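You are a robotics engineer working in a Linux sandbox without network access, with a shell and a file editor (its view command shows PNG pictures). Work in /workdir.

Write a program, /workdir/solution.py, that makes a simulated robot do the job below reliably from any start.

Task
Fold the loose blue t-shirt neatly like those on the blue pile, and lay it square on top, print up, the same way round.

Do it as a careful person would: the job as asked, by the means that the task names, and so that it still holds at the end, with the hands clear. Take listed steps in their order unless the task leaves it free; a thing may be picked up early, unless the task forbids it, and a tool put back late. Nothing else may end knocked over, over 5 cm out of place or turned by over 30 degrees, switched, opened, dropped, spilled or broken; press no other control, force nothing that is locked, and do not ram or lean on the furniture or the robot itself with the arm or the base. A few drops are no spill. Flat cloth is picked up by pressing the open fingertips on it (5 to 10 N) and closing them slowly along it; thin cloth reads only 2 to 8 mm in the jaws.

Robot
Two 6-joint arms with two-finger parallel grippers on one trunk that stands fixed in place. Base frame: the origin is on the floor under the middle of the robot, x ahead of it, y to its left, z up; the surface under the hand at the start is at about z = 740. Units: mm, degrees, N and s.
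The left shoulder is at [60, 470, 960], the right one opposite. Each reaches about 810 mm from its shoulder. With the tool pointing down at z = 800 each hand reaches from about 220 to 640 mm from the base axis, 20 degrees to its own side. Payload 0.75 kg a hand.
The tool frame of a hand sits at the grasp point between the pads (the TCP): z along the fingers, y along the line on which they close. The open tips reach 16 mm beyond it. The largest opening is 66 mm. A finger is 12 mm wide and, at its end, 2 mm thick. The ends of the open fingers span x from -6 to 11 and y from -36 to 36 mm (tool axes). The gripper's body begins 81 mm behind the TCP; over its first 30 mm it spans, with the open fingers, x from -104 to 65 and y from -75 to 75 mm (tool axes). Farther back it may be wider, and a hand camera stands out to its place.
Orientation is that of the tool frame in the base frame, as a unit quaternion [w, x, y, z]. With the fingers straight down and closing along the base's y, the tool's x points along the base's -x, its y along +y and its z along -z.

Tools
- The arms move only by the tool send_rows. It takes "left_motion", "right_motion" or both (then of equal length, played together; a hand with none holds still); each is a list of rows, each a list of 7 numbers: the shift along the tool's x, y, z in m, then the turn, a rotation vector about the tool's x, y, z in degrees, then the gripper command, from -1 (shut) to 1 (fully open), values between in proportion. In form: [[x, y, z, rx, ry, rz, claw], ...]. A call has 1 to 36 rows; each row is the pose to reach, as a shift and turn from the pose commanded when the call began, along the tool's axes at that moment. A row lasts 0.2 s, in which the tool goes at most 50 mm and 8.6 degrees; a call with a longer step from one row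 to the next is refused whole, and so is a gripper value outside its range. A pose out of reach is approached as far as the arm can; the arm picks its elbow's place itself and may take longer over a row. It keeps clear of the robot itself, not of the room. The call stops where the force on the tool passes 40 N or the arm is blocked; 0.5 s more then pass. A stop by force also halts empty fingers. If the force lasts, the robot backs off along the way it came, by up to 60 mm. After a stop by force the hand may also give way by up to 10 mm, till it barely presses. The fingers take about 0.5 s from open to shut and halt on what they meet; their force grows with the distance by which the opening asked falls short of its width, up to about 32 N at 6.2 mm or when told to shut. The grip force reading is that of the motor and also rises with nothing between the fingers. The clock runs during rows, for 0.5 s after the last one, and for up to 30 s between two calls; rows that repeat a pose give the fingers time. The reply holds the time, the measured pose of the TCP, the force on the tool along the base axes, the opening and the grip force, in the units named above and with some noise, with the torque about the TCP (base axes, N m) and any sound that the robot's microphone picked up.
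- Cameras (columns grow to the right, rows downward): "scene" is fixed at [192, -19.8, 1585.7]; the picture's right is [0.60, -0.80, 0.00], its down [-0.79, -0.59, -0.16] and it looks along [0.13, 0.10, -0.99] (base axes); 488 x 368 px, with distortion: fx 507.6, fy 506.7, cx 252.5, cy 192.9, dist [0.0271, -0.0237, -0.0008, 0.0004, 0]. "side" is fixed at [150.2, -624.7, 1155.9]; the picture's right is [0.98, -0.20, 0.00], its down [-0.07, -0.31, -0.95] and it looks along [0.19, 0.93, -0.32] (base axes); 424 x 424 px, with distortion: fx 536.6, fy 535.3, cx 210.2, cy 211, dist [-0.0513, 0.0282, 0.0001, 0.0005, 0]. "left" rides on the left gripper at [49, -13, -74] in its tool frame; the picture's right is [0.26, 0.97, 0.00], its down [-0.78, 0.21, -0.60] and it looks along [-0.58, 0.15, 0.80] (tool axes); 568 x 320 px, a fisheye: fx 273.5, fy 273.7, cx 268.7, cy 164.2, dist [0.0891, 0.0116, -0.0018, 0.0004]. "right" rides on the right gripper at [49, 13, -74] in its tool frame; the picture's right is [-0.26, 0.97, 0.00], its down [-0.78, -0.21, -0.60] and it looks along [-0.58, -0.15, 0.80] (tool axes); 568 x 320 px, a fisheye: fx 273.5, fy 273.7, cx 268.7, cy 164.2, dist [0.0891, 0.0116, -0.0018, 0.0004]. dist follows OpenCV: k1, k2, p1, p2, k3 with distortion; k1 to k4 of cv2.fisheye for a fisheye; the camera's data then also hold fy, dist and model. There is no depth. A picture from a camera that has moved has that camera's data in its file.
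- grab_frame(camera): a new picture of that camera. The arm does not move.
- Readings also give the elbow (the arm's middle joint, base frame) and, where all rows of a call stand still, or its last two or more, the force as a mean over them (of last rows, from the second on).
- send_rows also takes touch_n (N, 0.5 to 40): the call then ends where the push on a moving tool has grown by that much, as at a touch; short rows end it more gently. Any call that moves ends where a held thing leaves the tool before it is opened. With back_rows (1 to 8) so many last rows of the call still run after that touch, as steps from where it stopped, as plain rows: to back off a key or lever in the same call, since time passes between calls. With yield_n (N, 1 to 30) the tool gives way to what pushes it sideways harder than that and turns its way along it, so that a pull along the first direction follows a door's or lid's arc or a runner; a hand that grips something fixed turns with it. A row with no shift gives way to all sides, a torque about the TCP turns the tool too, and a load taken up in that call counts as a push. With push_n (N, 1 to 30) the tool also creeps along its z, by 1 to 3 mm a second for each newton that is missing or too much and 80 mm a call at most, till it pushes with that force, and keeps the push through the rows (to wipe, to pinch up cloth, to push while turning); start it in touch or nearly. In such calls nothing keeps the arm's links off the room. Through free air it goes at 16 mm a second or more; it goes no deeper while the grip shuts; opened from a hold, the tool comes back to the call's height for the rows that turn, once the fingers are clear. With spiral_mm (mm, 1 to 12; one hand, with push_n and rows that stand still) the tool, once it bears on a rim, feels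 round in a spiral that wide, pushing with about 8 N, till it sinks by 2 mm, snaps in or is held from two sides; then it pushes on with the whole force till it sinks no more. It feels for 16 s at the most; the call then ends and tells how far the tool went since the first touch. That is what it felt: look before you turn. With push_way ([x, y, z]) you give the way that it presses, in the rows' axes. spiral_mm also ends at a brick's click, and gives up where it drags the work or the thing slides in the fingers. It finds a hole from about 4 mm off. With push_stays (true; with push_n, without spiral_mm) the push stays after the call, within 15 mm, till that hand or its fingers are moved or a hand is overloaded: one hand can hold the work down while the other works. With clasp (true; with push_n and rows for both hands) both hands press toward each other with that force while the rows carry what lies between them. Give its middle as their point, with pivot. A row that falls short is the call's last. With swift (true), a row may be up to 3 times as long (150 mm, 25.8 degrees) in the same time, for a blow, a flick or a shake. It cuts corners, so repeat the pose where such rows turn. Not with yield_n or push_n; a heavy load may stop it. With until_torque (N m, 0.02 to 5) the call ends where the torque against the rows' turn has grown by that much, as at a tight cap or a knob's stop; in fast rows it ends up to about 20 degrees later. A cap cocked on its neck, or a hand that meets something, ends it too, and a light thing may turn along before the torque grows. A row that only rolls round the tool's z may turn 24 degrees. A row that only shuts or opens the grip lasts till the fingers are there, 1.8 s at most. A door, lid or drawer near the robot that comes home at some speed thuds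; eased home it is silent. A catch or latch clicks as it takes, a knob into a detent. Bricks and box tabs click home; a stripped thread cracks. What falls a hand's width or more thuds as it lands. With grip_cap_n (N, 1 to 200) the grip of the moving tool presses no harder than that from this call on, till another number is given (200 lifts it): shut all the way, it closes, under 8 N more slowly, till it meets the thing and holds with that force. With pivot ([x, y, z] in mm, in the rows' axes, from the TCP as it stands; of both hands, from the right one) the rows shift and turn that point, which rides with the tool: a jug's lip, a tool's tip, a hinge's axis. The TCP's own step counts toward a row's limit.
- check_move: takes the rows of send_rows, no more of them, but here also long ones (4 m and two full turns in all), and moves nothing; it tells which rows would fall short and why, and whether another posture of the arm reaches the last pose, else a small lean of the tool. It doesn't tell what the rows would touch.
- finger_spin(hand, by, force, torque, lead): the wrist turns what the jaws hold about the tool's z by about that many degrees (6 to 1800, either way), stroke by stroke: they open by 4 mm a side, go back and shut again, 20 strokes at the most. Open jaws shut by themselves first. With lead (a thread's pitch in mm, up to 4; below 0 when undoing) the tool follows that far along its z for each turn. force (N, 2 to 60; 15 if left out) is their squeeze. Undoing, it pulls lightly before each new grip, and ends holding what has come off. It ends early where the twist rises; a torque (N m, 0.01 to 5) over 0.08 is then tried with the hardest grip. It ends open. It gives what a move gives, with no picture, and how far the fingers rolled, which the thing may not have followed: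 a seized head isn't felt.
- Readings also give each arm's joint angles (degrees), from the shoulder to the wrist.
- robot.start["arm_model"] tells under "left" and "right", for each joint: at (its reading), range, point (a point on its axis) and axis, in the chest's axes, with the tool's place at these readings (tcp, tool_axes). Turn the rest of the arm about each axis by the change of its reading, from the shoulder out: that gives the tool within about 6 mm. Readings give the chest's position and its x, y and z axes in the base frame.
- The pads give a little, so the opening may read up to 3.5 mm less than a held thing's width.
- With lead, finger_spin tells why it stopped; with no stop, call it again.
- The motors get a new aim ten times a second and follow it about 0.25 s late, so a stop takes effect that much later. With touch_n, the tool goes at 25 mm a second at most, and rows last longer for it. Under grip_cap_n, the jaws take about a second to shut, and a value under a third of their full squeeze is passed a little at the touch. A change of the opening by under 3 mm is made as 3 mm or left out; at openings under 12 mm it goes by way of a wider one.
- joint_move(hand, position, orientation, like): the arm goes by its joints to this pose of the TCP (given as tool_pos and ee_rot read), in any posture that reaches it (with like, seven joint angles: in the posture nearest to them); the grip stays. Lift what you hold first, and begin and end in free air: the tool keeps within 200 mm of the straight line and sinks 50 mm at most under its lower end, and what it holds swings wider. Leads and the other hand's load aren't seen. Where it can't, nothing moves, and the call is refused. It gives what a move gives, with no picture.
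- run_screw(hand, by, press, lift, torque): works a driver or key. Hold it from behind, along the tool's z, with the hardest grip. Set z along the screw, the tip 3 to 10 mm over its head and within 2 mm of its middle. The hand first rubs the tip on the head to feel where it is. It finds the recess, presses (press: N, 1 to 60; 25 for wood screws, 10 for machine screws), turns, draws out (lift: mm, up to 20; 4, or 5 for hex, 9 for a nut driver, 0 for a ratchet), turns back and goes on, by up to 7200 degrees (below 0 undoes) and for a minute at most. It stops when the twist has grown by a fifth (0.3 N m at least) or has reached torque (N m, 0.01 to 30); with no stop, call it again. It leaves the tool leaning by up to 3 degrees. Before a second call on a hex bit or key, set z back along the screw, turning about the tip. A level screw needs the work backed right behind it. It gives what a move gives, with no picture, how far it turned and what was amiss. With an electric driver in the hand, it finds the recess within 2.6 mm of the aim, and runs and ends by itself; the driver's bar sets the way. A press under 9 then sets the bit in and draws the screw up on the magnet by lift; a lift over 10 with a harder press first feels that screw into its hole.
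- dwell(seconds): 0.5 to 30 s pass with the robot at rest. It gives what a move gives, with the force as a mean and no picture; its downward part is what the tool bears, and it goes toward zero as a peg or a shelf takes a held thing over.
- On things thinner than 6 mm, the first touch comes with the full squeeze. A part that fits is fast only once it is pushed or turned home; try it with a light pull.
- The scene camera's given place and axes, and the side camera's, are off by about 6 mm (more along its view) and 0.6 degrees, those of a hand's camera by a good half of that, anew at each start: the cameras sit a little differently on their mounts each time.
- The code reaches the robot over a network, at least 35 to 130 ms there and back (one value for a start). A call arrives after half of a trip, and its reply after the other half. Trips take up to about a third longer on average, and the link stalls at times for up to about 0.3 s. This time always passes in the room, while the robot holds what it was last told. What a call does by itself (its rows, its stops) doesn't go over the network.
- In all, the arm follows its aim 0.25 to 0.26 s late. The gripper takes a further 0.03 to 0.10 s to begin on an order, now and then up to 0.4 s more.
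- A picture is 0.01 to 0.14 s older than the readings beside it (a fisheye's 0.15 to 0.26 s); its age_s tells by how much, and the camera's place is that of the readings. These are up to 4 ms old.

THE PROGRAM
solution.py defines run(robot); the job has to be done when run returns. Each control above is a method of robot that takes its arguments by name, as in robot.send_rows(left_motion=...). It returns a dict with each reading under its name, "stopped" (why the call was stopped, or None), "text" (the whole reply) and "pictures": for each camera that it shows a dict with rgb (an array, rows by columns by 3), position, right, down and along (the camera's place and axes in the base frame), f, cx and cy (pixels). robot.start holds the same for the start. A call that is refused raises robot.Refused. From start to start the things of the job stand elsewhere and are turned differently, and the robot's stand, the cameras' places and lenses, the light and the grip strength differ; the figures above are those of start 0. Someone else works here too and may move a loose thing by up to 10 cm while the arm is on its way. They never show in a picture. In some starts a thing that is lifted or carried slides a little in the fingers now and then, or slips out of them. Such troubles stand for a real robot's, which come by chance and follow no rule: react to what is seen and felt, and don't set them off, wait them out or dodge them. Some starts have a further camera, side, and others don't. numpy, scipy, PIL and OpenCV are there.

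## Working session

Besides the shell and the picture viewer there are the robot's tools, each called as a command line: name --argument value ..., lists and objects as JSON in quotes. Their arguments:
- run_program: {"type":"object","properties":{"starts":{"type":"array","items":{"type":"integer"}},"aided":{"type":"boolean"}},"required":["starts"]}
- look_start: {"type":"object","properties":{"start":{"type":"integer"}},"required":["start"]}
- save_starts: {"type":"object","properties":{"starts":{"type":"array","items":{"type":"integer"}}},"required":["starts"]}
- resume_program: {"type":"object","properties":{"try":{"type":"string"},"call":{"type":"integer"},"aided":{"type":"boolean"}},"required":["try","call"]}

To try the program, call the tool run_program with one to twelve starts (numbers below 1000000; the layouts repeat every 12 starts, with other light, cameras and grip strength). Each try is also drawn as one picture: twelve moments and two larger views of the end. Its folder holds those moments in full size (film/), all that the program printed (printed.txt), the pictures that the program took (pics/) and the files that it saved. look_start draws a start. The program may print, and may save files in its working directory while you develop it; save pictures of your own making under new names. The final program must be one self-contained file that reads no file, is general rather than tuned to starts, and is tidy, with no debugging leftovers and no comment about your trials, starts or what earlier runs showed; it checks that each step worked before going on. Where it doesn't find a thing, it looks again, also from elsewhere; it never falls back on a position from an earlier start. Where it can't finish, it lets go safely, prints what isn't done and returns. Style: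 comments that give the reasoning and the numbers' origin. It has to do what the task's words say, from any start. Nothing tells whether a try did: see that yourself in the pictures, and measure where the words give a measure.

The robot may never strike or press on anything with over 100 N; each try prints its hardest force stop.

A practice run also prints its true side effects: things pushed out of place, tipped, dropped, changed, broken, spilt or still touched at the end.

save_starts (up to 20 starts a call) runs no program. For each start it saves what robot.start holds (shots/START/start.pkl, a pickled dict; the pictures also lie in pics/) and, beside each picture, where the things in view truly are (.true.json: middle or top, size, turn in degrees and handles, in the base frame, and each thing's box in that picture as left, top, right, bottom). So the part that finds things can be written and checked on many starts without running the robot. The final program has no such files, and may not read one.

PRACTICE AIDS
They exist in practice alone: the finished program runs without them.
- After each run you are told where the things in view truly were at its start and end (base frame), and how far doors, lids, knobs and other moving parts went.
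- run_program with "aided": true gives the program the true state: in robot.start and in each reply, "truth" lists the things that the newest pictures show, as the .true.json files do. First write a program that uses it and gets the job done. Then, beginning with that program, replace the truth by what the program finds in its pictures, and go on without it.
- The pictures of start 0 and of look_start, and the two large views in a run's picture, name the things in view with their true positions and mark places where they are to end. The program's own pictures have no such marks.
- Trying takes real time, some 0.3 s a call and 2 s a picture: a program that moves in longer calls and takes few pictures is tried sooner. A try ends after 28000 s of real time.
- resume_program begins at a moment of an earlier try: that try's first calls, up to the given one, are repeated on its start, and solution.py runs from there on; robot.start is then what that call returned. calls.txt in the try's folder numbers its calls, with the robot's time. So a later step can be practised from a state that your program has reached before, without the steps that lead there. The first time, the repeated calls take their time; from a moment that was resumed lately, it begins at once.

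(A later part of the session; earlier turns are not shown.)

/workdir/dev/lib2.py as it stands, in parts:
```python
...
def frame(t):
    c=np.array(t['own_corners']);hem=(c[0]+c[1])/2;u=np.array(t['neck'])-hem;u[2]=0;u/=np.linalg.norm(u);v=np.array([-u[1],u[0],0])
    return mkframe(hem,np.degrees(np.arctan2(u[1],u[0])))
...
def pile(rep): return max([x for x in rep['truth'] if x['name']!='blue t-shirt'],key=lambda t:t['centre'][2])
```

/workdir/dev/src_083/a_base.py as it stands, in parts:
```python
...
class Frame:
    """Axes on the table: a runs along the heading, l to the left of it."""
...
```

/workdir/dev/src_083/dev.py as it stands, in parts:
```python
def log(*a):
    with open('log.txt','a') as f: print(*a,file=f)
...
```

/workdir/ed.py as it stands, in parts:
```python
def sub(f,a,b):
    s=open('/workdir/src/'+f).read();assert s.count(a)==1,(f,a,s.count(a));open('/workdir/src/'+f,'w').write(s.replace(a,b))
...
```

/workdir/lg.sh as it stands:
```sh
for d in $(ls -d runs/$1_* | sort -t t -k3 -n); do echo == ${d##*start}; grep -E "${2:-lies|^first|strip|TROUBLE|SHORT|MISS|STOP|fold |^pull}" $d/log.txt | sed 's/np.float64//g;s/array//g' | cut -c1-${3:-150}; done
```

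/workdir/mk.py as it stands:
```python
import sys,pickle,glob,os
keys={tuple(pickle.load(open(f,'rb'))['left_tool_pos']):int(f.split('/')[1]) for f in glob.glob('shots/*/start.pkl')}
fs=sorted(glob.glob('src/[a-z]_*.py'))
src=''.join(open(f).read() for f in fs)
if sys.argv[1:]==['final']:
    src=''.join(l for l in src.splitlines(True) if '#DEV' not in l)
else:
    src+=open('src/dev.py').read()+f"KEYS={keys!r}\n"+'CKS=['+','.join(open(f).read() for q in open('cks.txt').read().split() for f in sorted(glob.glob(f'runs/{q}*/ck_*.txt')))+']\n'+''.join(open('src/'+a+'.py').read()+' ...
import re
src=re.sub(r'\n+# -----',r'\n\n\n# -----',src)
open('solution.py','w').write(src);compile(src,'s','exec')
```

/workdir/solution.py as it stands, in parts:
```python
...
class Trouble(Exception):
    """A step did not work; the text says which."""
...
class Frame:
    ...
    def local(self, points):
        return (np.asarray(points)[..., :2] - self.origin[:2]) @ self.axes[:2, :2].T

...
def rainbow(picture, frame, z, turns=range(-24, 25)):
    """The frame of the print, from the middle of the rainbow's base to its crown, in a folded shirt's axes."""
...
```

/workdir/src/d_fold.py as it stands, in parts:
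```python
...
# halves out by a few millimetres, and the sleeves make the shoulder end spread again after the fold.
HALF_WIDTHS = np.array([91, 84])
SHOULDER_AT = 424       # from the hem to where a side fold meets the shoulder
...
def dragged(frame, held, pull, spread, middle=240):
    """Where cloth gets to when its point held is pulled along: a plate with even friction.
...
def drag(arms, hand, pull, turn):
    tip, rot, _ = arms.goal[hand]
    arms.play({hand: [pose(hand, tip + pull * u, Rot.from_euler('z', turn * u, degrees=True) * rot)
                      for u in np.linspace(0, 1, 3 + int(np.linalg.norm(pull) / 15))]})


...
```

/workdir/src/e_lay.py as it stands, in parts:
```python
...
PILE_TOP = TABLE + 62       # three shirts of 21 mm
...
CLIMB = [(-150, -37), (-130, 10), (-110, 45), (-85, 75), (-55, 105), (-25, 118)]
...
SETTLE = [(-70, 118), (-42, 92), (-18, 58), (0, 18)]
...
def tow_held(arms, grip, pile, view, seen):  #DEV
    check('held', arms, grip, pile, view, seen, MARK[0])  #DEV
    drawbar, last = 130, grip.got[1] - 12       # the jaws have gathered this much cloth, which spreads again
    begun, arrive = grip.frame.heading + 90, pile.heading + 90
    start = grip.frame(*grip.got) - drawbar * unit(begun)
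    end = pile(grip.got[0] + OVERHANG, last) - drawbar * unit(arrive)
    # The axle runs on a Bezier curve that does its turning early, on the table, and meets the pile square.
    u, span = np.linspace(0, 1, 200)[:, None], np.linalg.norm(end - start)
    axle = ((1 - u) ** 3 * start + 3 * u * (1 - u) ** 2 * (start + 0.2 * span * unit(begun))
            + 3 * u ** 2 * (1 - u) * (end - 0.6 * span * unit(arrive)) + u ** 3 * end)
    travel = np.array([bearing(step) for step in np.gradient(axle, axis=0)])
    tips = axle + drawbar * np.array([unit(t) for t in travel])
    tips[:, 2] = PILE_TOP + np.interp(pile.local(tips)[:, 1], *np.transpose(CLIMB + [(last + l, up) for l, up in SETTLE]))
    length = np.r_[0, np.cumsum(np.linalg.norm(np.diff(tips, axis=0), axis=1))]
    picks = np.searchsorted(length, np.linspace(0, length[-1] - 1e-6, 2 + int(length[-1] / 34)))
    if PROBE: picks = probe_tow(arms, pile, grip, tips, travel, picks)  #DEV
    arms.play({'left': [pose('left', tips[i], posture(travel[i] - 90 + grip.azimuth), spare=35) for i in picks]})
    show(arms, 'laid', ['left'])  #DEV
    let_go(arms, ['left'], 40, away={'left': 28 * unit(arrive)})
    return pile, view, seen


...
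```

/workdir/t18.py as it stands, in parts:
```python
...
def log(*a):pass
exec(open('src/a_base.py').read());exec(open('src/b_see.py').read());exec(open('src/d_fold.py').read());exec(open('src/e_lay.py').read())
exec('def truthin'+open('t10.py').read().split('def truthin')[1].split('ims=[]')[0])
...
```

```bash
cd /workdir && cat > t27.py <<'E'
import glob,numpy as np,re,sys,ast
np.set_printoptions(suppress=True,linewidth=200)
num=lambda s:[float(x) for x in re.findall(r'-?\d+\.?\d*',s)]
R=[]
for r in sorted(sum((glob.glob('runs/%s*'%q) for q in sys.argv[1].split(',')),[])):
    L=open(r+'/log.txt').read()
    if 'TRUTH end' not in L:continue
    a,b=L.split('\nfirst ',1)
    l1=[num(x)[:2] for x in re.findall(r'  lies (.*)',a)];l2=[num(x)[:4] for x in re.findall(r'  lies (.*)',b)]
    first=num(b.split('\n')[0]);w=num(re.findall(r'\nstrip .* w (\[.*\])',L)[0])
    W=[]
    for tag in('half','end'):
        T=ast.literal_eval(re.findall(r'TRUTH %s (.*)'%tag,L)[-1]);c=np.array(T['corners'],float);n=np.array(T['neck'],float)
        c=c[np.argsort(np.linalg.norm(c[:,:2]-n[:2],axis=1))];W+=[np.linalg.norm((c[2]-c[3])[:2]),np.linalg.norm((c[0]-c[1])[:2])]
    R.append((w[2],r[5:].ljust(12),len(l1),np.int_(l1[-1]),np.int_(first),len(l2),np.int_(l2[-1]),np.int_(w),np.int_(np.round(W))))
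for x in sorted(R,key=lambda x:x[0]):print(*x[1:])
E
python t27.py 083,084,086
```

```text
084_start122 3 [88 85] [89 84 90] 2 [91 85 93 82] [177 178 170 172 174] [184 193 177 182]
084_start130 2 [87 85] [88 86 90] 3 [87 79 94 82] [176 175 170 170 173] [177 163 167 192]
086_start69  2 [92 83] [93 87 89] 3 [88 81 89 82] [177 177 170 171 172] [176 176 168 195]
086_start75  2 [89 84] [90 86 87] 2 [88 83 92 82] [175 175 171 172 176] [177 197 167 186]
084_start50  3 [92 86] [94 89 92] 2 [85 82 88 82] [176 178 172 175 177] [187 180 180 190]
084_start129 3 [86 83] [87 84 87] 2 [92 82 95 82] [180 177 173 173 172] [189 177 179 192]
084_start57  3 [94 78] [93 87 84] 2 [87 86 89 84] [175 177 173 170 172] [176 152 167 184]
086_start67  3 [92 86] [91 89 87] 3 [86 81 91 82] [180 179 173 176 178] [178 193 168 189]
084_start126 3 [91 80] [93 87 87] 2 [89 83 89 82] [178 178 174 173 176] [190 177 176 188]
084_start125 2 [96 84] [95 91 90] 2 [88 78 87 82] [180 179 175 173 174] [177 166 143 181]
083_start128 2 [93 90] [95 92 95] 2 [86 84 93 83] [180 179 176 180 183] [178 182 165 193]
086_start84  3 [86 84] [84 80 84] 2 [97 84 95 84] [181 179 177 174 174] [176 177 164 191]
086_start73  3 [87 83] [88 84 88] 3 [96 88 94 82] [185 181 178 178 180] [175 195 165 188]
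086_start74  2 [92 87] [94 85 89] 1 [89 86 88 82] [183 184 178 177 178] [188 208 183 205]
086_start77  2 [97 87] [96 92 95] 2 [91 80 86 82] [183 181 178 180 181] [186 186 182 203]
084_start127 3 [88 79] [87 84 81] 2 [99 85 95 87] [184 183 179 177 178] [175 178 167 185]
086_start70  2 [90 82] [90 86 89] 2 [91 87 92 82] [183 183 179 177 179] [178 170 171 196]
086_start71  3 [86 86] [88 83 90] 2 [95 87 94 82] [185 184 179 178 183] [185 194 178 206]
086_start78  2 [88 84] [89 84 86] 2 [93 85 93 82] [183 184 179 176 178] [178 178 168 192]
083_start55  3 [99 86] [96 94 96] 1 [92 83 92 83] [186 184 181 179 180] [189 190 182 196]
083_start64  1 [98 92] [99 96 98] 2 [85 84 89 83] [183 182 181 184 189] [187 184 176 209]
086_start68  2 [89 87] [90 89 90] 2 [93 78 92 82] [185 185 181 176 175] [188 199 181 223]
086_start76  2 [91 88] [91 91 88] 2 [90 88 91 82] [180 180 183 176 179] [189 193 180 214]
083_start121 2 [95 88] [97 94 99] 1 [91 87 91 83] [189 189 185 185 191] [201 211 195 210]
083_start124 2 [93 90] [93 92 91] 2 [94 91 95 87] [191 188 186 186 188] [190 198 181 203]
083_start120 3 [95 93] [94 93 96] 2 [99 83 94 83] [193 189 187 186 189] [189 191 175 213]
083_start123 2 [97 85] [96 94 87] 3 [85 94 92 91] [190 190 188 184 186] [190 193 174 188]
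083_start131 2 [95 93] [96 96 94] 2 [90 87 92 84] [191 190 188 186 187] [189 179 174 189]
```

```bash
cd /workdir && cat >> t26.py <<'E'
exec(open('src/d_fold.py').read().split('def drag(')[0].split('def hand_on')[1].join(['def hand_on','']))
print('second draws: l, pull, planned far l, true far l')
X=[]
for d in D:
    f=dragged(Frame((0,0),0),(18,d[2]),np.array([d[3],d[4],0]),65,102);X.append((d[1],d[2],d[3],d[4],f(205,0)[1],(d[9]+d[11])/2))
X=np.array(X)
for k in (1,2):
    Y=X[X[:,0]==k]
    if k==2:print(Y[np.argsort(Y[:,4])].round())
    A=np.c_[np.ones(len(Y)),Y[:,4]];c=np.linalg.lstsq(A,Y[:,5],rcond=None)[0];print(k,c.round(2),(Y[:,5]-A@c).std().round(1))
    A=np.c_[np.ones(len(Y)),Y[:,1]*Y[:,2]/-30,Y[:,3]];c=np.linalg.lstsq(A,Y[:,5],rcond=None)[0];print(k,c.round(2),(Y[:,5]-A@c).std().round(1),np.linalg.lstsq(A,Y[:,4],rcond=None)[0].round(2))
E
python t26.py 083,084,086 | sed -n '/second draws/,$p'
```

```text
second draws: l, pull, planned far l, true far l
1 [-2.04  1.01] 4.3
1 [-1.37  0.4  -0.79] 3.9 [-0.01  0.45 -0.27]
[[  2. -20. -34.  -6.  -9.  -6.]
 [  2. -15. -26.   0.  -6.  -2.]
 [  2. -10. -26.   6.  -6.  -2.]
 [  2.  -5. -35.   6.  -4. -12.]
 [  2.  -5. -24.   6.  -4.  -3.]
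 [  2. -10. -31.  -6.  -3.  -3.]
 [  2.  -5. -34.   0.  -3.  -2.]
 [  2.  -5. -33.   0.  -2.  -0.]
 [  2.  -5. -27.   0.  -2.  -0.]
 [  2.  -5. -27.   0.  -2.  -6.]
 [  2.   5. -22.   6.  -0.  -0.]
 [  2.   0. -25.   0.   0.   2.]
 [  2.  10. -23.  12.   0.  -1.]
 [  2.   5. -29.   6.   1.  -3.]
 [  2.   5. -29.   6.   1.   0.]
 [  2.   5. -31.   6.   1.  -3.]
 [  2.  10. -28.   6.   3.   0.]
 [  2.  10. -28.   6.   3.   1.]
 [  2.  10. -34.   0.   5.   1.]
 [  2.  20. -22.   6.   5.   2.]
 [  2.  25. -19.   6.   6.   4.]
 [  2.  20. -36.   6.   9.   6.]
 [  2.  25. -30.   6.  10.   3.]
 [  2.  25. -33.   6.  11.   5.]
 [  2.  25. -33.   6.  11.  14.]
 [  2.  40. -30.  12.  15.   3.]]
2 [-0.99  0.64] 3.1
2 [-0.33  0.33 -0.4 ] 3.0 [-0.03  0.45 -0.27]
```

```bash
cd /workdir && sed -n 58,146p runs/086_start74/log.txt | grep -v -E "^MARK|  miss" | cut -c1-210 | sed -e "s/'own_corners.*//" -e 's/np.float64//g'; echo; sed -n 56,84p runs/086_start75/log.txt | grep -v -E "^MARK|  miss|press" | cut -c1-210 | sed -e "s/'own_corners.*//"
```

```text
strip [207.  46.] -3.5 len 440.0 w [184, 187, 187, 178, 178] off 0.0
pull -1 [-13.  -7.   0.] to [193.  39.   0.] -3
  look right [0. 0.] 2 0.98 lag [ 3. -1.  3.] tilt 16.0 az 180.0 rise 0
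   press [('r', 0.76, (743.3), (4.6), 6.1)]
   press [('r', 0.76, (741.3), (7.1), 10.7)]
   press [('r', 0.77, (740.8), (9.2), 12.4)]
down t 74.3 | r [233. -44. 732.] e[5. 2. 9.] F[-4. -8. 12.] w36.5
  look right [0. 0.] -2 0.98 lag [5. 2. 9.] tilt 16.0 az 180.0 rise -3
shut t 75.5 | r [233. -44. 732.] e[ 5.  5. 10.] F[-4. -6. 12.] w4.5
locate [196.  31.] -1.5 0.97
strip [195.  34.] -2.1 len 440.0 w [184, 189, 186, 178, 178] off 0.0
TRUTH drawn {'corners': [[617, -74, 743], [624, 99, 748], [200, 116, 743], [202, -65, 750]], 'top_z': 776, 
corners [array([420.,  89.]), array([420., -89.])]
  look left [-0. -6.] -10 0.96 lag [ 1. -3.  6.] tilt 24.0 az -45.0 rise 0
  look right [-4. -7.] 8 1.0 lag [-2. -0.  1.] tilt 30.0 az 45.0 rise 0
   press [('l', 1.1, (742.6), (6.3), 6.1), ('r', 1.1, (744.9), (8.6), 8.3)]
   press [('l', 1.1, (742.3), (12.5), 14.7), ('r', 1.1, (744.4), (12.2), 10.0)]
   press [('l', 1.1, (742.5), (12.7), 15.9), ('r', 1.1, (744.4), (16.0), 15.2)]
down t 90.7 | l [609. 100. 730.] e[ 1. -1. 13.] F[-19.  12.  16.] w43.8 | r [601. -70. 728.] e[ 2.  4. 16.] F[-18. -10.  15.] w44.2
  look left [-5. -1.] -10 0.95 lag [ 1. -1. 13.] tilt 24.0 az -45.0 rise -1
  look right [-9. -5.] 6 0.99 lag [ 2.  4. 16.] tilt 30.0 az 45.0 rise 0
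   press [('r', 1.1, (745.0), (8.3), 8.0)]
   press [('r', 1.1, (744.4), (12.2), 10.8)]
down t 94.7 | r [590. -78. 732.] e[ 1.  3. 12.] F[-12.  -8.  11.] w44.2
  look right [-1.  0.] 8 0.96 lag [ 1.  3. 12.] tilt 30.0 az 45.0 rise 0
shut t 97.4 | l [609. 100. 730.] e[ 1. -8. 13.] F[-8.  4. 11.] w3.0 | r [590. -78. 732.] e[-1. 11. 13.] F[-9. -5.  8.] w0.0
MISS ['right']
  look right [14.  8.] 12 0.99 lag [-3. -3.  2.] tilt 30.0 az 45.0 rise 0
   press [('r', 1.1, (745.3), (8.7), 12.0)]
down t 101.7 | r [604. -62. 737.] e[ 2. -1.  9.] F[-20. -14.  12.] w43.5
  look right [-4. -2.] 12 0.99 lag [ 2. -1.  9.] tilt 30.0 az 45.0 rise 1
shut t 102.8 | r [604. -62. 737.] e[2. 2. 8.] F[-7. -5.  7.] w3.2
unmoved [32. -5.] 0.97
TROUBLE fold_in_half the shirt was moved
locate [223.  22.] 0.0 0.96
strip [223.  25.] -0.6 len 440.0 w [190, 194, 191, 178, 178] off 16.9
TRUTH second {'corners': [[228, -74, 749], [626, -61, 750], [650, 86, 742], [228, 113, 742]], 'top_z': 775, 
pull -1 [-30.  -5.   0.] to [195.  21.   0.] -2
  look right [-0. -1.] 2 0.99 lag [ 4. -2.  5.] tilt 16.0 az 180.0 rise 0
   press [('r', 0.73, (744.7), (5.8), 4.1)]
   press [('r', 0.73, (741.3), (7.5), 8.6)]
   press [('r', 0.73, (740.8), (9.6), 13.3)]
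down t 116.7 | r [253. -64. 731.] e[ 4.  1. 10.] F[-2. -6. 13.] w35.5
  look right [-0. -0.] 0 0.98 lag [ 4.  1. 10.] tilt 16.0 az 180.0 rise -3
shut t 119.2 | r [253. -64. 731.] e[ 4.  4. 10.] F[-4. -7. 12.] w3.8
locate [197.  21.] -1.2 0.96
strip [196.  16.] -0.5 len 440.0 w [189, 193, 190, 179, 178] off 0.0
TRUTH drawn {'corners': [[202, -83, 747], [608, -72, 750], [638, 72, 742], [200, 101, 742]], 'top_z': 775, 
corners [array([420.,  89.]), array([420., -89.])]
  look left [-24.   8.] 12 0.96 lag [ 1. -0.  2.] tilt 24.0 az -45.0 rise 0
  look right [-16.  -4.] 2 0.98 lag [-3.  2.  4.] tilt 30.0 az 45.0 rise 0
   press [('l', 1.1, (743.2), (6.9), 8.4), ('r', 1.1, (744.6), (8.3), 9.7)]
   press [('l', 1.1, (743.0), (10.7), 13.2), ('r', 1.1, (744.0), (11.6), 11.3)]
down t 133.8 | l [584. 104. 732.] e[ 2. -1. 11.] F[-8.  6. 13.] w44.0 | r [595. -76. 732.] e[ 1.  2. 12.] F[-11.  -8.  11.] w43.5
  look left [-1. -7.] 2 0.94 lag [ 2. -1. 11.] tilt 24.0 az -45.0 rise -1
  look right [-1.  0.] 12 0.97 lag [ 1.  2. 12.] tilt 30.0 az 45.0 rise 0
shut t 136.5 | l [584. 104. 732.] e[11. 12.  8.] F[-4.  6. 10.] w0.0 | r [595. -76. 732.] e[-2. 11. 14.] F[-12.  -8.  10.] w3.0
MISS ['left']
  look left [ 20. -12.] -4 0.95 lag [-3. -4.  2.] tilt 24.0 az -45.0 rise -1
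   press [('l', 1.1, (744.0), (8.7), 8.7)]
   press [('l', 1.1, (743.9), (13.3), 12.2)]
down t 141.6 | l [604.  86. 731.] e[ 2. -5. 13.] F[-13.  10.  12.] w44.5
  look left [-0. -2.] -6 0.94 lag [ 2. -5. 13.] tilt 24.0 az -45.0 rise 0
shut t 142.7 | l [604.  86. 731.] e[ -1. -13.  14.] F[-15.   9.  12.] w3.2
unmoved [16. -0.] 0.96
  aside [-13.  nan]
land t 148.3 | l [272.  97. 774.] e[ 3. -3.  6.] F[ 3. -0.  4.] w2.8 | r [268. -55. 774.] e[ 4. -0.  5.] F[2. 2. 4.] w2.8
TRUTH land {'corners': [[226, -90, 747], [426, -91, 747], [433, 98, 746], [225, 98, 742]], 'top_z': 813, 
rainbow 0.9 (array([44., -2.]), 0.0)
  fold [241.6 237.4] 151 hem 44
land t 150.5 | l [229. 110. 774.] e[ 3. -3.  6.] F[ 2. -2.  4.] w2.8 | r [233. -48. 774.] e[ 5. -0.  6.] F[2. 1. 3.] w2.8
TRUTH land {'corners': [[226, -90, 748], [409, -87, 757], [414, 101, 750], [224, 98, 743]], 'top_z': 814, 
rainbow 0.93 (array([64., -8.]), 0.0)
  fold [221.6 219.5] 151 hem 64
REBASE left [-6. -2. -9.] 1.6184257736703442

shut t 53.4 | l [259. 115. 740.] e[ 4. -6.  9.] F[-3.  3. 12.] w4.6
locate [201.  47.] -6.4 1.0
strip [199.  49.] -6.8 len 446.0 w [172, 174, 174, 173, 176] off 0.0
TRUTH drawn {'corners': [[609, -96, 745], [632, 75, 748], [209, 120, 748], [190, -45, 753]], 'top_z': 768, 
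corners [array([430.,  87.]), array([426., -84.])]
  look left [  9. -13.] -2 0.97 lag [-2.  1. -1.] tilt 36.0 az -45.0 rise 0
  look right [-9. -2.] 0 0.99 lag [-3.  0. -1.] tilt 26.0 az 45.0 rise 0
down t 69.4 | l [638.  66. 729.] e[ 5. -5. 16.] F[-10.   6.  12.] w44.6 | r [599. -80. 732.] e[ 5.  4. 14.] F[-5. -4. 10.] w44.3
  look left [18. -5.] -2 0.94 lag [ 5. -5. 16.] tilt 42.0 az -40.0 rise 0
TROUBLE a place to grip is out of reach
locate [205.  50.] -7.3 1.0
strip [202.  49.] -7.0 len 444.0 w [172, 176, 175, 173, 176] off 0.0
TRUTH second {'corners': [[610, -95, 744], [633, 75, 747], [213, 122, 748], [192, -44, 753]], 'top_z': 768, 
pull -1 [ -9. -29.   0.] to [187.  18.   0.] -2
  look right [-1. -5.] 0 1.0 lag [ 2. -1.  4.] tilt 16.0 az 180.0 rise 0
down t 82.0 | r [224. -42. 733.] e[ 3.  4. 10.] F[-2. -4. 10.] w35.9
  look right [0. 2.] -2 0.99 lag [ 3.  4. 10.] tilt 16.0 az 180.0 rise -1
shut t 84.0 | r [224. -42. 733.] e[ 4.  7. 10.] F[ 0.  1. 11.] w3.5
locate [188.   9.] -0.5 1.0
strip [189.  10.] -0.9 len 442.0 w [169, 174, 176, 174, 176] off 0.0
```

```bash
cd /workdir && python - <<'E'
from ed import *
sub('d_fold.py','np.array([91, 84])','np.array([90, 83])')
sub('e_lay.py','''    tips[:, 2] = PILE_TOP + np.interp(pile.local(tips)[:, 1], *np.transpose(CLIMB + [(last + l, up) for l, up in SETTLE]))
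''','''    profile = np.array(CLIMB + [(last + l, up) for l, up in SETTLE])
    tips[:, 2] = PILE_TOP + np.interp(pile.local(tips)[:, 1], *profile.T)
''')
E
python mk.py final; awk 'length>120{print FILENAME": "FNR": "length}' solution.py; wc -l solution.py; grep -n -E "log\(|truth|show\(|MARK|PROBE|count\(|check\(|open\(|dev_" solution.py; python -m pyflakes solution.py 2>&1 | head; python - <<'E'
import ast,builtins,symtable
src=open('/workdir/solution.py').read()
t=symtable.symtable(src,'s','exec');G={s.get_name() for s in t.get_symbols() if s.is_assigned() or s.is_imported() or s.is_namespace()}
used=set()
def walk(t):
    for s in t.get_symbols():
        if s.is_referenced() and (s.is_global() or t.get_type()=='module'):
            used.add(s.get_name())
            if s.get_name() not in G and not hasattr(builtins,s.get_name()):print('undefined',s.get_name(),t.get_name())
        if t.get_type()=='function' and s.is_local() and not s.is_referenced() and s.get_name() not in('_','.0','self') and not any(s.get_name() in [x.get_name() for x in c.get_symbols()] for c in t.get_children()):print('unused local',s.get_name(),t.get_name())
    for c in t.get_children():walk(c)
walk(t);print('unused globals',G-used)
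E
sed -n '/# -* laying/,$p' solution.py
```

```text
1157 solution.py
372:    piece = (pieces == np.bincount(pieces[expected & (pieces > 0)]).argmax()).astype('u1')
python3.13: No module named pyflakes
unused local i play
unused local back send
unused local tcp0 send
unused local ease let_go
unused local rim centred
unused local spare stand
unused local rot above
unused local force press_down
unused local first press_down
unused local borne press_down
unused local thinnest pinch
unused local stops pinch
unused local turn drag
unused local tip drag
unused local rot drag
unused local start fold_side
unused local begun fold_side
unused local rim fold_second_side
unused local by fold_in_half
unused local off fold_in_half
unused globals {'run'}
# ------------------------------------------------------------------ laying

# The frame of a folded shirt has its origin in the middle of the fold and heads for the collar.
FOLDED = mirrored([(0, 94.5), (205, 94.5), (217, 68), (229, 53), (218, 25), (215, 0)])
# The shirts on the pile have rounder corners, and their rims stand out most 8 mm under their tops.
PILE = mirrored([(0, 60), (4, 78), (14, 84), (25, 86), (196, 91), (208, 68), (219, 52), (209, 25), (206, 0)])
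PILE_TOP = TABLE + 62       # three shirts of 21 mm
PILE_RIM = PILE_TOP - 8
# Lifted by its side, the shirt's open corner droops, and the pile's wall would tuck it under. So the
# shirt is towed on this much too far out, where that corner hangs past the pile, and drawn back after.
OVERHANG = 52
LAST_DRAW = 34      # so much of that is kept for a second pull, which corrects the first
BALANCE = 102       # from the fold to abreast of the middle of the weight
# The towing tips' height over the pile's top, by their place across it. They rise just before its wall at -95,
# and so high that the hand bears most of the shirt: dragged over that edge, it would draw the pile's top one along.
CLIMB = [(-150, -37), (-130, 10), (-110, 45), (-85, 75), (-55, 105), (-25, 118)]
# From there they sink on an arc round the shirt's trailing side, to a shirt's thickness up; by the way still to go.
SETTLE = [(-70, 118), (-42, 92), (-18, 58), (0, 18)]


def find_packet(arms, frame):
    """The frame and the rim of the folded shirt, which lies about in this frame, and the picture of it."""
    frame, picture = find(arms, FOLDED, frame, SHIFTED, 32, TABLE + 14)
    rim = silhouette(picture, FOLDED, frame, TABLE + 14)
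    fold = near_end(rim)
    return frame.moved(fold, 0), rim - (fold, 0), picture


def find_mark(arms, frame):
    """Checks that the shirt lies folded with its print up. Gives its frame, and the rainbow's place in that."""
    frame, _, picture = find_packet(arms, frame)
    return frame, rainbow(picture, frame, TABLE + 28).origin[:2]


def find_pile(arms):
    """The frame of the pile's top shirt, to within the few centimetres that a hand's camera is off."""
    # The scene camera seldom sees the pile. These views cover the left hand's reach beside the shirt.
    for place in ((380, 460), (380, 660), (560, 460), (560, 660), (380, 280)):
        for _ in range(3):
            picture = look_down(arms, place)
            guess = Frame(place, 0).moved(-115, 0)
            frame, fit = match(picture, PILE, guess, (115, 0), 260, 180, range(-90, 90, 6), 6, PILE_RIM)
            if fit < 0.6 or np.linalg.norm(frame(115, 0)[:2] - place) < 45:
                break
            place = frame(115, 0)[:2]
        frame, fit = match(picture, PILE, frame, (115, 0), 170, 12, np.arange(-6, 6.1), 1.5, PILE_RIM)
        if fit > 0.8:
            # The rainbow stands 55 mm from the fold; the other way round it would lie beyond the middle.
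            if rainbow(picture, frame, PILE_TOP).origin[0] > 100:
                raise Trouble('the pile heads toward the robot')
            return frame
    raise Trouble('the pile was not found')


def gauge_pile(arms, frame):
    """A view from above the bare pile, and the pile's frame in it.

    The camera is a few degrees off, but alike each time in that view. So the shirt is later measured against this.
    """
    for _ in range(3):
        view = frame.moved(135, 12)     # the pile and the shirt's overhang then show between the fingers
        picture = look_down(arms, view.origin, view.heading)
        frame = locate(picture, PILE, frame, SHIFTED, z=PILE_RIM)
        if np.linalg.norm(frame(135, 12) - view.origin) < 18:
            break
    for _ in range(2):
        rim = silhouette(picture, PILE, frame, PILE_RIM)
        frame = centred(frame, rim, (45, 165)).moved(near_end(rim), 0)
    return view, frame


def survey_pile(arms, frame):
    """The pile's frame as the left hand reads it in the posture in which it lays the shirt down."""
    far = Spot('left', PILE, frame, (196, 91), 0, 66, 43, PILE_TOP, PILE_RIM)
    shoulder = sight(arms, far, (120, 70, 30))
    near = Spot('left', PILE, far.frame, (40, 86.5), 0, 66, 43, PILE_TOP, PILE_RIM, straight=True)
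    heading = bearing(shoulder - sight(arms, near, (30,))) - bearing(far.edge - near.edge)
    arms.play({'left': near.above([90])})
    return Frame(shoulder, heading).moved(*-far.edge)


def turn_round(arms, frame, pile):
    """Tows the shirt by the middle of its fold to the pile's right, and swings it round there.

    It follows like a trailer whose axle lies 165 mm behind the hand. So the way is planned for that
    axle: a swing to face the goal, a straight run, and a swing to the pile's heading.
    """
    arms.park(['left'])
    frame, rim, _ = find_packet(arms, frame)
    grip = Spot('left', rim, frame, (0, 0), -270, 44, 27, z=TABLE + 12, thick=30, roll=4, straight=True)
    pinch(arms, [grip], within=7)
    unmoved(arms, FOLDED, frame, 36, TABLE + 14)
    # 315 mm from the pile's axis, the swinging hand clears it. From 410 to 560 mm out it is off the plate, in reach.
    drawbar, beside = 165, -315
    start, goal = grip.frame(drawbar + grip.got[0], grip.got[1]), pile(drawbar + OVERHANG, beside)
    goal[0] = np.clip(goal[0], 410, 560)
    while pile.local(goal)[1] > beside:
        goal[1] -= 2
    # The shirt trails the hand's swing by 8 degrees. Headed farther to the right, its side would be out of reach.
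    way, heading = bearing(goal - start), max(pile.heading, -8)
    axles = ([(start, t) for t in np.linspace(frame.heading - 180, way, 8)]
             + [(start + (goal - start) * u, way) for u in np.linspace(0, 1, 10)[1:]]
             + [(goal, t) for t in np.linspace(way, heading + 188, 22)[1:]])
    arms.play({'left': [pose('left', axle + drawbar * unit(t) + [0, 0, TABLE + 25], posture(t - 90), spare=35)
                        for axle, t in axles]})
    let_go(arms, ['left'], 40, away={'left': 22 * unit(heading + 188)})
    arms.play({'left': [pose('left', np.r_[goal[:2], TABLE + 190], posture(20), 66)]})
    arms.park(['left'])
    return Frame(goal, heading).moved(-drawbar, 0)


def take_side(arms, frame, rim):
    """Pinches both halves at the shirt's left side, abreast of the middle of its weight."""
    # A straight side does not tell the place along it, so the hand first sights the fold's corner.
    corner = Spot('left', rim, frame, (0, side_at(rim, 1, 30)), 0, 44, 26, z=TABLE + 18, thick=30, roll=4)
    sight(arms, corner, (90, 50, 24))
    grip = Spot('left', rim, corner.frame, (BALANCE, side_at(rim, 1, BALANCE)), 0, 66, 56,
                z=TABLE + 12, thick=30, roll=4, straight=True)
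    # One half alone reads about 4 mm in the jaws, and would be pulled off the other.
    pinch(arms, [grip], within=7, thinnest=5.5, give=10)
    unmoved(arms, FOLDED, frame, 36, TABLE + 14)
    return grip


def tow_onto(arms, frame, pile):
    """Tows the shirt by its side up onto the pile. Held so, it has its axle 130 mm behind the hand."""
    frame, rim, _ = find_packet(arms, frame)
    view, seen = gauge_pile(arms, pile)
    pile = survey_pile(arms, seen)
    grip = take_side(arms, frame, rim)
    drawbar, last = 130, grip.got[1] - 12       # the jaws have gathered this much cloth, which spreads again
    begun, arrive = grip.frame.heading + 90, pile.heading + 90
    start = grip.frame(*grip.got) - drawbar * unit(begun)
    end = pile(grip.got[0] + OVERHANG, last) - drawbar * unit(arrive)
    # The axle runs on a Bezier curve that does its turning early, on the table, and meets the pile square.
    u, span = np.linspace(0, 1, 200)[:, None], np.linalg.norm(end - start)
    axle = ((1 - u) ** 3 * start + 3 * u * (1 - u) ** 2 * (start + 0.2 * span * unit(begun))
            + 3 * u ** 2 * (1 - u) * (end - 0.6 * span * unit(arrive)) + u ** 3 * end)
    travel = np.array([bearing(step) for step in np.gradient(axle, axis=0)])
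    tips = axle + drawbar * np.array([unit(t) for t in travel])
    profile = np.array(CLIMB + [(last + l, up) for l, up in SETTLE])
    tips[:, 2] = PILE_TOP + np.interp(pile.local(tips)[:, 1], *profile.T)
    length = np.r_[0, np.cumsum(np.linalg.norm(np.diff(tips, axis=0), axis=1))]
    picks = np.searchsorted(length, np.linspace(0, length[-1] - 1e-6, 2 + int(length[-1] / 34)))
    arms.play({'left': [pose('left', tips[i], posture(travel[i] - 90 + grip.azimuth), spare=35) for i in picks]})
    let_go(arms, ['left'], 40, away={'left': 28 * unit(arrive)})
    return pile, view, seen


def on_pile(arms, view, seen, mark):
    """The shirt's frame in the axes of the pile, which was seen so in this view.

    Blue on blue its fold is hard to see, but its rainbow stands at mark on it, and its sides show against the table.
    """
    picture = look_down(arms, view.origin, view.heading)
    # Towing draws the upper half, and the rainbow with it, 4 mm toward the fold and 8 mm to the left.
    lies = rainbow(picture, seen, PILE_TOP + 28).moved(4 - mark[0], -8 - mark[1])
    # A finger hides what lies beyond the pile's far end.
    stations = 45, np.clip(190 - lies.origin[0], 110, 165)
    for _ in range(2):
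        rim = silhouette(picture, FOLDED, seen.moved(*lies.origin[:2], lies.heading), PILE_TOP + 10)
        lies = centred(lies, rim, stations)
    if abs(lies(BALANCE, 0)[1]) > 60:
        raise Trouble('the shirt did not get onto the pile')
    # The towed side lies higher, and so looks 4 mm wider than it is.
    return lies.moved(0, -2)


def misfit(lies):
    """How far the corners of a shirt with this frame, in the pile's axes, are from lying evenly on it."""
    corners = FOLDED[[0, 1, -2, -1]]
    return np.linalg.norm(lies(*corners.T)[:, :2] - corners, axis=1)


def best_draw(lies):
    """The place on the fold to take, and the pull, that leave the shirt squarest. Off the middle, a pull turns it."""
    def end(l, pull):
        return dragged(lies, (18, l), pull, 65, BALANCE)

    # Each pull is made as long as it takes to bring the fold to the pile's; near a corner the grip is less sure.
    plans = [(l, np.array([-lies.origin[0], aside, 0])) for l in range(-55, 41, 5) for aside in range(-30, 31, 6)]
    plans = [(l, pull - (end(l, pull).origin[0], 0, 0)) for l, pull in plans]
    return min(plans, key=lambda plan: (misfit(end(*plan)) ** 2).mean() + (plan[0] / 8) ** 2)


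def sight_end(arms, pile):
    """The pile's frame as the left hand reads it in the posture in which it draws, from the near left corner."""
    corner = Spot('left', PILE, pile, (4, 80), 90, 54, 0, PILE_TOP + 5, PILE_RIM, thick=27, roll=4)
    corner.at = np.array([0, 60.0])
    sight(arms, corner, (90, 50, 24))
    return corner.frame


def draw_fold(arms, pile, lies):
    """Draws the shirt by its fold toward the pile's."""
    l, pull = best_draw(lies)
    # How a pull turns the shirt is sure only to 4 degrees in 50 mm. So a long one stops early, and is aimed anew.
    if lies.origin[0] > LAST_DRAW + 8:
        pull *= 1 - LAST_DRAW / lies.origin[0]
    grip = Spot('left', PILE, pile, (0, 45), 90, 44, 0, PILE_TOP + 5, PILE_RIM, thick=27, roll=4, straight=True)
    # The jaws straddle the fold. The towed side lies thicker, which puts the middle of the drag 6 mm to the left.
    grip.at = lies(3, l + 6)[:2]
    # The outer finger is to stand 12 mm within the pile's round edge, on which it would snag.
    grip.at[0] += np.clip(12 + grip.opening / 2 - grip.at[0], 0, 9)
    pinch(arms, [grip], within=7)
    # Shutting the jaws has drawn the fold 5 mm already.
    way = grip.got + np.linspace(0, pull[:2] + (5, 0), 6)
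    arms.play({'left': [pose('left', grip.frame(a, l, grip.top + grip.rise + 14), grip.rot) for a, l in way]})
    let_go(arms, ['left'], 40, 55, away={'left': -22 * pile.axes[0]})


def draw_square(arms, pile, view, seen, mark):
    """Draws the shirt back until it lies square on the pile."""
    lies = persist(arms, on_pile, view, seen, mark)
    pile = persist(arms, sight_end, pile)
    for _ in range(4):
        if lies.origin[0] < 16:     # with less of the pile bare, the outer finger has nothing to stand on
            break
        try:
            draw_fold(arms, pile, lies)
        except Trouble:
            arms.clear()
        lies = persist(arms, on_pile, view, seen, mark)
    # Its edges are to lie within 25 mm of the pile's.
    if np.abs(lies(*FOLDED.T)[:, :2] - FOLDED).max() > 25:
        raise Trouble('the shirt does not lie square on the pile')


# ----------------------------------------------------------------- the job

def persist(arms, step, *known):
    """Each step begins by looking, and checks what it sees. So after trouble it can let go and begin again."""
    for tries in range(3):
        try:
            return step(arms, *known)
        except Trouble:
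            if tries == 2:
                raise
            arms.clear()


def run(robot):
    arms = Arms(robot)
    undone = 'folded and laid on the pile'
    try:
        arms.park()
        side, frame, lies = persist(arms, fold_first_side)
        frame = persist(arms, fold_second_side, side, frame, lies)
        frame = persist(arms, fold_in_half, frame)
        frame, mark = persist(arms, find_mark, frame)
        undone = 'laid on the pile'
        pile = persist(arms, find_pile)
        frame = persist(arms, turn_round, frame, pile)
        pile, view, seen = persist(arms, tow_onto, frame, pile)
        undone = 'laid square with the pile'
        draw_square(arms, pile, view, seen, mark)
    except (Trouble, robot.Refused) as trouble:
        print(f'The shirt is not {undone}: {trouble}')
    try:
        arms.clear()
    except (Trouble, robot.Refused) as trouble:
        print(f'The hands are not parked: {trouble}')
```

```bash
cd /workdir && python - <<'E'
from ed import *
sub('e_lay.py','''            if rainbow(picture, frame, PILE_TOP).origin[0] > 100:
                raise Trouble('the pile heads toward the robot')''','''            if rainbow(picture, frame, PILE_TOP).origin[0] > 100 or abs(frame.heading) > 60:
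                raise Trouble('the pile does not head away from the robot, as it must for the left hand')''')
E
python mk.py final; awk 'length>120{print FILENAME": "FNR": "length}' solution.py; cp -r src dev/src_087; cp solution.py dev/solution_087.py
```

```text
(no output)
```

run_program --starts '[132,133,134,135,136,137,138,139,140,141,142,143]'

```text
start 132: the program ran to its end; ended at 209 s after 146 calls; force stops 0; side effects: none; picture: runs/087_start132/film.png
truly, at the start (base frame, mm): blue t-shirt middle [457.0, -1.0, 742.0], its own corners (two of the hem, then the upper outer ends) [[304.0, -242.0, 742.0], [180.0, 67.0, 742.0], [469.0, 276.0, 743.0], [657.0, -192.0, 743.0]], the middle of its top edge [645.0, 75.0, 742.0], 100% lying open; folded blue t-shirt middle [363.0, 419.0, 792.0], turned -88.0 degrees; folded blue t-shirt middle [376.0, 420.0, 771.0], turned -87.0 degrees; folded blue t-shirt middle [369.0, 423.0, 750.0], turned -90.0 degrees
truly, at the end (base frame, mm): blue t-shirt middle [353.0, 423.0, 816.0], its own corners (two of the hem, then the upper outer ends) [[446.0, 497.0, 810.0], [446.0, 355.0, 807.0], [372.0, 440.0, 814.0], [359.0, 419.0, 807.0]], the middle of its top edge [463.0, 425.0, 818.0], 26% lying open; folded blue t-shirt middle [363.0, 419.0, 792.0], turned -88.0 degrees; folded blue t-shirt middle [376.0, 420.0, 771.0], turned -87.0 degrees; folded blue t-shirt middle [369.0, 423.0, 750.0], turned -90.0 degrees

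start 133: the program ran to its end; ended at 204 s after 147 calls; force stops 0; side effects: none; picture: runs/087_start133/film.png
truly, at the start (base frame, mm): blue t-shirt middle [432.0, 63.0, 742.0], its own corners (two of the hem, then the upper outer ends) [[191.0, -89.0, 742.0], [211.0, 243.0, 742.0], [562.0, 308.0, 743.0], [532.0, -195.0, 743.0]], the middle of its top edge [635.0, 51.0, 742.0], 100% lying open
truly, at the end (base frame, mm): blue t-shirt middle [367.0, 538.0, 816.0], its own corners (two of the hem, then the upper outer ends) [[473.0, 565.0, 812.0], [414.0, 434.0, 808.0], [414.0, 544.0, 817.0], [385.0, 519.0, 807.0]], the middle of its top edge [469.0, 491.0, 804.0], 28% lying open; folded blue t-shirt middle [373.0, 536.0, 792.0], turned -116.0 degrees; folded blue t-shirt middle [379.0, 533.0, 771.0], turned -115.0 degrees; folded blue t-shirt middle [376.0, 541.0, 750.0], turned -117.0 degrees

start 134: the program ran to its end; ended at 190 s after 144 calls; force stops 1, the hardest at 40 N; side effects: none; picture: runs/087_start134/film.png
truly, at the start (base frame, mm): blue t-shirt middle [458.0, 92.0, 742.0], its own corners (two of the hem, then the upper outer ends) [[243.0, -95.0, 742.0], [212.0, 236.0, 742.0], [549.0, 354.0, 743.0], [596.0, -148.0, 743.0]], the middle of its top edge [660.0, 111.0, 742.0], 100% lying open; folded blue t-shirt middle [398.0, 500.0, 792.0], turned -115.0 degrees; folded blue t-shirt middle [405.0, 496.0, 771.0], turned -113.0 degrees; folded blue t-shirt middle [401.0, 505.0, 750.0], turned -116.0 degrees
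truly, at the end (base frame, mm): blue t-shirt middle [391.0, 508.0, 816.0], its own corners (two of the hem, then the upper outer ends) [[497.0, 537.0, 808.0], [442.0, 416.0, 808.0], [441.0, 502.0, 807.0], [383.0, 531.0, 807.0]], the middle of its top edge [494.0, 459.0, 804.0], 29% lying open; folded blue t-shirt middle [398.0, 500.0, 792.0], turned -115.0 degrees; folded blue t-shirt middle [405.0, 496.0, 771.0], turned -113.0 degrees; folded blue t-shirt middle [401.0, 505.0, 750.0], turned -116.0 degrees

start 135: the program ran to its end; ended at 206 s after 134 calls; force stops 0; side effects: none; picture: runs/087_start135/film.png
truly, at the start (base frame, mm): blue t-shirt middle [438.0, 28.0, 742.0], its own corners (two of the hem, then the upper outer ends) [[197.0, -123.0, 742.0], [218.0, 209.0, 742.0], [569.0, 273.0, 743.0], [537.0, -231.0, 743.0]], the middle of its top edge [641.0, 16.0, 742.0], 100% lying open
truly, at the end (base frame, mm): blue t-shirt middle [363.0, 503.0, 816.0], its own corners (two of the hem, then the upper outer ends) [[467.0, 523.0, 808.0], [419.0, 401.0, 808.0], [404.0, 523.0, 811.0], [393.0, 454.0, 807.0]], the middle of its top edge [456.0, 450.0, 814.0], 26% lying open; folded blue t-shirt middle [376.0, 505.0, 792.0], turned -115.0 degrees; folded blue t-shirt middle [382.0, 501.0, 771.0], turned -113.0 degrees; folded blue t-shirt middle [379.0, 510.0, 750.0], turned -116.0 degrees

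start 136: the program ran to its end; ended at 192 s after 145 calls; force stops 0; side effects: none; picture: runs/087_start136/film.png
truly, at the start (base frame, mm): blue t-shirt middle [451.0, 41.0, 742.0], its own corners (two of the hem, then the upper outer ends) [[212.0, -115.0, 742.0], [228.0, 218.0, 742.0], [578.0, 287.0, 743.0], [554.0, -217.0, 743.0]], the middle of its top edge [654.0, 31.0, 742.0], 100% lying open; folded blue t-shirt middle [339.0, 468.0, 792.0], turned -106.0 degrees; folded blue t-shirt middle [347.0, 460.0, 771.0], turned -105.0 degrees; folded blue t-shirt middle [342.0, 469.0, 750.0], turned -108.0 degrees
truly, at the end (base frame, mm): blue t-shirt middle [327.0, 468.0, 815.0], its own corners (two of the hem, then the upper outer ends) [[434.0, 514.0, 808.0], [400.0, 366.0, 808.0], [364.0, 492.0, 812.0], [343.0, 475.0, 807.0]], the middle of its top edge [427.0, 432.0, 811.0], 26% lying open; folded blue t-shirt middle [340.0, 468.0, 792.0], turned -106.0 degrees; folded blue t-shirt middle [347.0, 460.0, 771.0], turned -105.0 degrees; folded blue t-shirt middle [343.0, 469.0, 750.0], turned -108.0 degrees

start 137: the program ran to its end; ended at 199 s after 146 calls; force stops 0; side effects: none; picture: runs/087_start137/film.png
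truly, at the start (base frame, mm): blue t-shirt middle [446.0, -66.0, 742.0], its own corners (two of the hem, then the upper outer ends) [[228.0, -250.0, 742.0], [202.0, 82.0, 742.0], [540.0, 195.0, 743.0], [580.0, -308.0, 743.0]], the middle of its top edge [648.0, -50.0, 742.0], 100% lying open; folded blue t-shirt middle [394.0, 393.0, 792.0], turned -90.0 degrees; folded blue t-shirt middle [407.0, 392.0, 771.0], turned -89.0 degrees; folded blue t-shirt middle [399.0, 396.0, 750.0], turned -91.0 degrees
truly, at the end (base frame, mm): blue t-shirt middle [380.0, 391.0, 815.0], its own corners (two of the hem, then the upper outer ends) [[472.0, 471.0, 808.0], [479.0, 327.0, 808.0], [406.0, 396.0, 807.0], [417.0, 347.0, 819.0]], the middle of its top edge [487.0, 395.0, 804.0], 27% lying open; folded blue t-shirt middle [394.0, 393.0, 792.0], turned -90.0 degrees; folded blue t-shirt middle [408.0, 392.0, 771.0], turned -89.0 degrees; folded blue t-shirt middle [399.0, 395.0, 750.0], turned -92.0 degrees

start 138: the program ran to its end; ended at 213 s after 140 calls; force stops 0; side effects: none; picture: runs/087_start138/film.png
truly, at the start (base frame, mm): blue t-shirt middle [444.0, -66.0, 742.0], its own corners (two of the hem, then the upper outer ends) [[216.0, -238.0, 742.0], [209.0, 95.0, 742.0], [553.0, 189.0, 743.0], [565.0, -316.0, 743.0]], the middle of its top edge [647.0, -62.0, 742.0], 100% lying open; folded blue t-shirt middle [398.0, 495.0, 792.0], turned -70.0 degrees; folded blue t-shirt middle [409.0, 496.0, 771.0], turned -69.0 degrees
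truly, at the end (base frame, mm): blue t-shirt middle [392.0, 494.0, 815.0], its own corners (two of the hem, then the upper outer ends) [[445.0, 611.0, 808.0], [509.0, 474.0, 808.0], [398.0, 472.0, 813.0], [438.0, 473.0, 824.0]], the middle of its top edge [496.0, 518.0, 810.0], 29% lying open; folded blue t-shirt middle [398.0, 495.0, 792.0], turned -70.0 degrees; folded blue t-shirt middle [409.0, 496.0, 771.0], turned -69.0 degrees; folded blue t-shirt middle [402.0, 501.0, 750.0], turned -72.0 degrees

start 139: the program ran to its end; ended at 212 s after 138 calls; force stops 0; side effects: none; picture: runs/087_start139/film.png
truly, at the start (base frame, mm): blue t-shirt middle [430.0, 40.0, 742.0], its own corners (two of the hem, then the upper outer ends) [[189.0, -111.0, 742.0], [210.0, 221.0, 742.0], [561.0, 285.0, 743.0], [528.0, -219.0, 743.0]], the middle of its top edge [633.0, 28.0, 742.0], 100% lying open; folded blue t-shirt middle [377.0, 409.0, 792.0], turned -80.0 degrees; folded blue t-shirt middle [389.0, 415.0, 771.0], turned -79.0 degrees; folded blue t-shirt middle [382.0, 419.0, 750.0], turned -82.0 degrees
truly, at the end (base frame, mm): blue t-shirt middle [367.0, 408.0, 816.0], its own corners (two of the hem, then the upper outer ends) [[450.0, 486.0, 811.0], [480.0, 343.0, 808.0], [386.0, 437.0, 811.0], [383.0, 396.0, 807.0]], the middle of its top edge [471.0, 427.0, 817.0], 26% lying open; folded blue t-shirt middle [377.0, 409.0, 792.0], turned -80.0 degrees; folded blue t-shirt middle [389.0, 415.0, 771.0], turned -79.0 degrees; folded blue t-shirt middle [382.0, 419.0, 750.0], turned -82.0 degrees

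start 140: the program ran to its end; ended at 189 s after 121 calls; force stops 0; side effects: none; picture: runs/087_start140/film.png
truly, at the start (base frame, mm): blue t-shirt middle [428.0, -39.0, 742.0], its own corners (two of the hem, then the upper outer ends) [[205.0, -217.0, 742.0], [188.0, 115.0, 742.0], [530.0, 219.0, 743.0], [556.0, -285.0, 743.0]], the middle of its top edge [631.0, -28.0, 742.0], 100% lying open; folded blue t-shirt middle [408.0, 385.0, 792.0], turned -69.0 degrees; folded blue t-shirt middle [419.0, 384.0, 771.0], turned -67.0 degrees; folded blue t-shirt middle [412.0, 388.0, 750.0], turned -70.0 degrees
truly, at the end (base frame, mm): blue t-shirt middle [409.0, 384.0, 816.0], its own corners (two of the hem, then the upper outer ends) [[467.0, 485.0, 808.0], [516.0, 355.0, 808.0], [444.0, 423.0, 807.0], [446.0, 367.0, 819.0]], the middle of its top edge [507.0, 416.0, 811.0], 27% lying open; folded blue t-shirt middle [408.0, 384.0, 792.0], turned -68.0 degrees; folded blue t-shirt middle [419.0, 384.0, 771.0], turned -67.0 degrees; folded blue t-shirt middle [411.0, 388.0, 750.0], turned -70.0 degrees

start 141: the program ran to its end; ended at 217 s after 146 calls; force stops 0; side effects: none; picture: runs/087_start141/film.png
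truly, at the start (base frame, mm): blue t-shirt middle [451.0, 53.0, 742.0], its own corners (two of the hem, then the upper outer ends) [[223.0, -119.0, 742.0], [216.0, 214.0, 742.0], [560.0, 308.0, 743.0], [572.0, -197.0, 742.0]], the middle of its top edge [654.0, 58.0, 742.0], 100% lying open; folded blue t-shirt middle [388.0, 442.0, 792.0], turned -78.0 degrees; folded blue t-shirt middle [400.0, 447.0, 771.0], turned -77.0 degrees; folded blue t-shirt middle [393.0, 452.0, 750.0], turned -80.0 degrees
truly, at the end (base frame, mm): blue t-shirt middle [376.0, 441.0, 816.0], its own corners (two of the hem, then the upper outer ends) [[467.0, 507.0, 808.0], [482.0, 378.0, 810.0], [393.0, 496.0, 825.0], [360.0, 458.0, 814.0]], the middle of its top edge [479.0, 465.0, 810.0], 26% lying open; folded blue t-shirt middle [388.0, 442.0, 792.0], turned -78.0 degrees; folded blue t-shirt middle [400.0, 447.0, 771.0], turned -77.0 degrees; folded blue t-shirt middle [393.0, 452.0, 750.0], turned -80.0 degrees

start 142: the program ran to its end; ended at 217 s after 151 calls; force stops 0; side effects: none; picture: runs/087_start142/film.png
truly, at the start (base frame, mm): blue t-shirt middle [460.0, 68.0, 742.0], its own corners (two of the hem, then the upper outer ends) [[231.0, -102.0, 742.0], [226.0, 231.0, 742.0], [569.0, 321.0, 742.0], [579.0, -183.0, 743.0]], the middle of its top edge [663.0, 71.0, 742.0], 100% lying open; folded blue t-shirt middle [371.0, 412.0, 792.0], turned -70.0 degrees; folded blue t-shirt middle [382.0, 411.0, 771.0], turned -68.0 degrees; folded blue t-shirt middle [374.0, 416.0, 750.0], turned -71.0 degrees
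truly, at the end (base frame, mm): blue t-shirt middle [352.0, 410.0, 817.0], its own corners (two of the hem, then the upper outer ends) [[414.0, 491.0, 810.0], [464.0, 368.0, 808.0], [359.0, 464.0, 826.0], [325.0, 433.0, 811.0]], the middle of its top edge [453.0, 454.0, 804.0], 26% lying open; folded blue t-shirt middle [371.0, 411.0, 792.0], turned -69.0 degrees; folded blue t-shirt middle [382.0, 411.0, 771.0], turned -68.0 degrees; folded blue t-shirt middle [374.0, 416.0, 750.0], turned -71.0 degrees

start 143: the program ran to its end; ended at 207 s after 141 calls; force stops 0; side effects: none; picture: runs/087_start143/film.png
truly, at the start (base frame, mm): blue t-shirt middle [437.0, 20.0, 742.0], its own corners (two of the hem, then the upper outer ends) [[199.0, -137.0, 742.0], [213.0, 196.0, 742.0], [563.0, 267.0, 743.0], [541.0, -237.0, 743.0]], the middle of its top edge [640.0, 11.0, 742.0], 100% lying open
truly, at the end (base frame, mm): blue t-shirt middle [336.0, 491.0, 816.0], its own corners (two of the hem, then the upper outer ends) [[398.0, 579.0, 812.0], [452.0, 470.0, 808.0], [349.0, 543.0, 822.0], [343.0, 481.0, 807.0]], the middle of its top edge [433.0, 535.0, 814.0], 27% lying open; folded blue t-shirt middle [344.0, 496.0, 792.0], turned -64.0 degrees; folded blue t-shirt middle [354.0, 495.0, 771.0], turned -63.0 degrees; folded blue t-shirt middle [346.0, 497.0, 750.0], turned -66.0 degrees
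```

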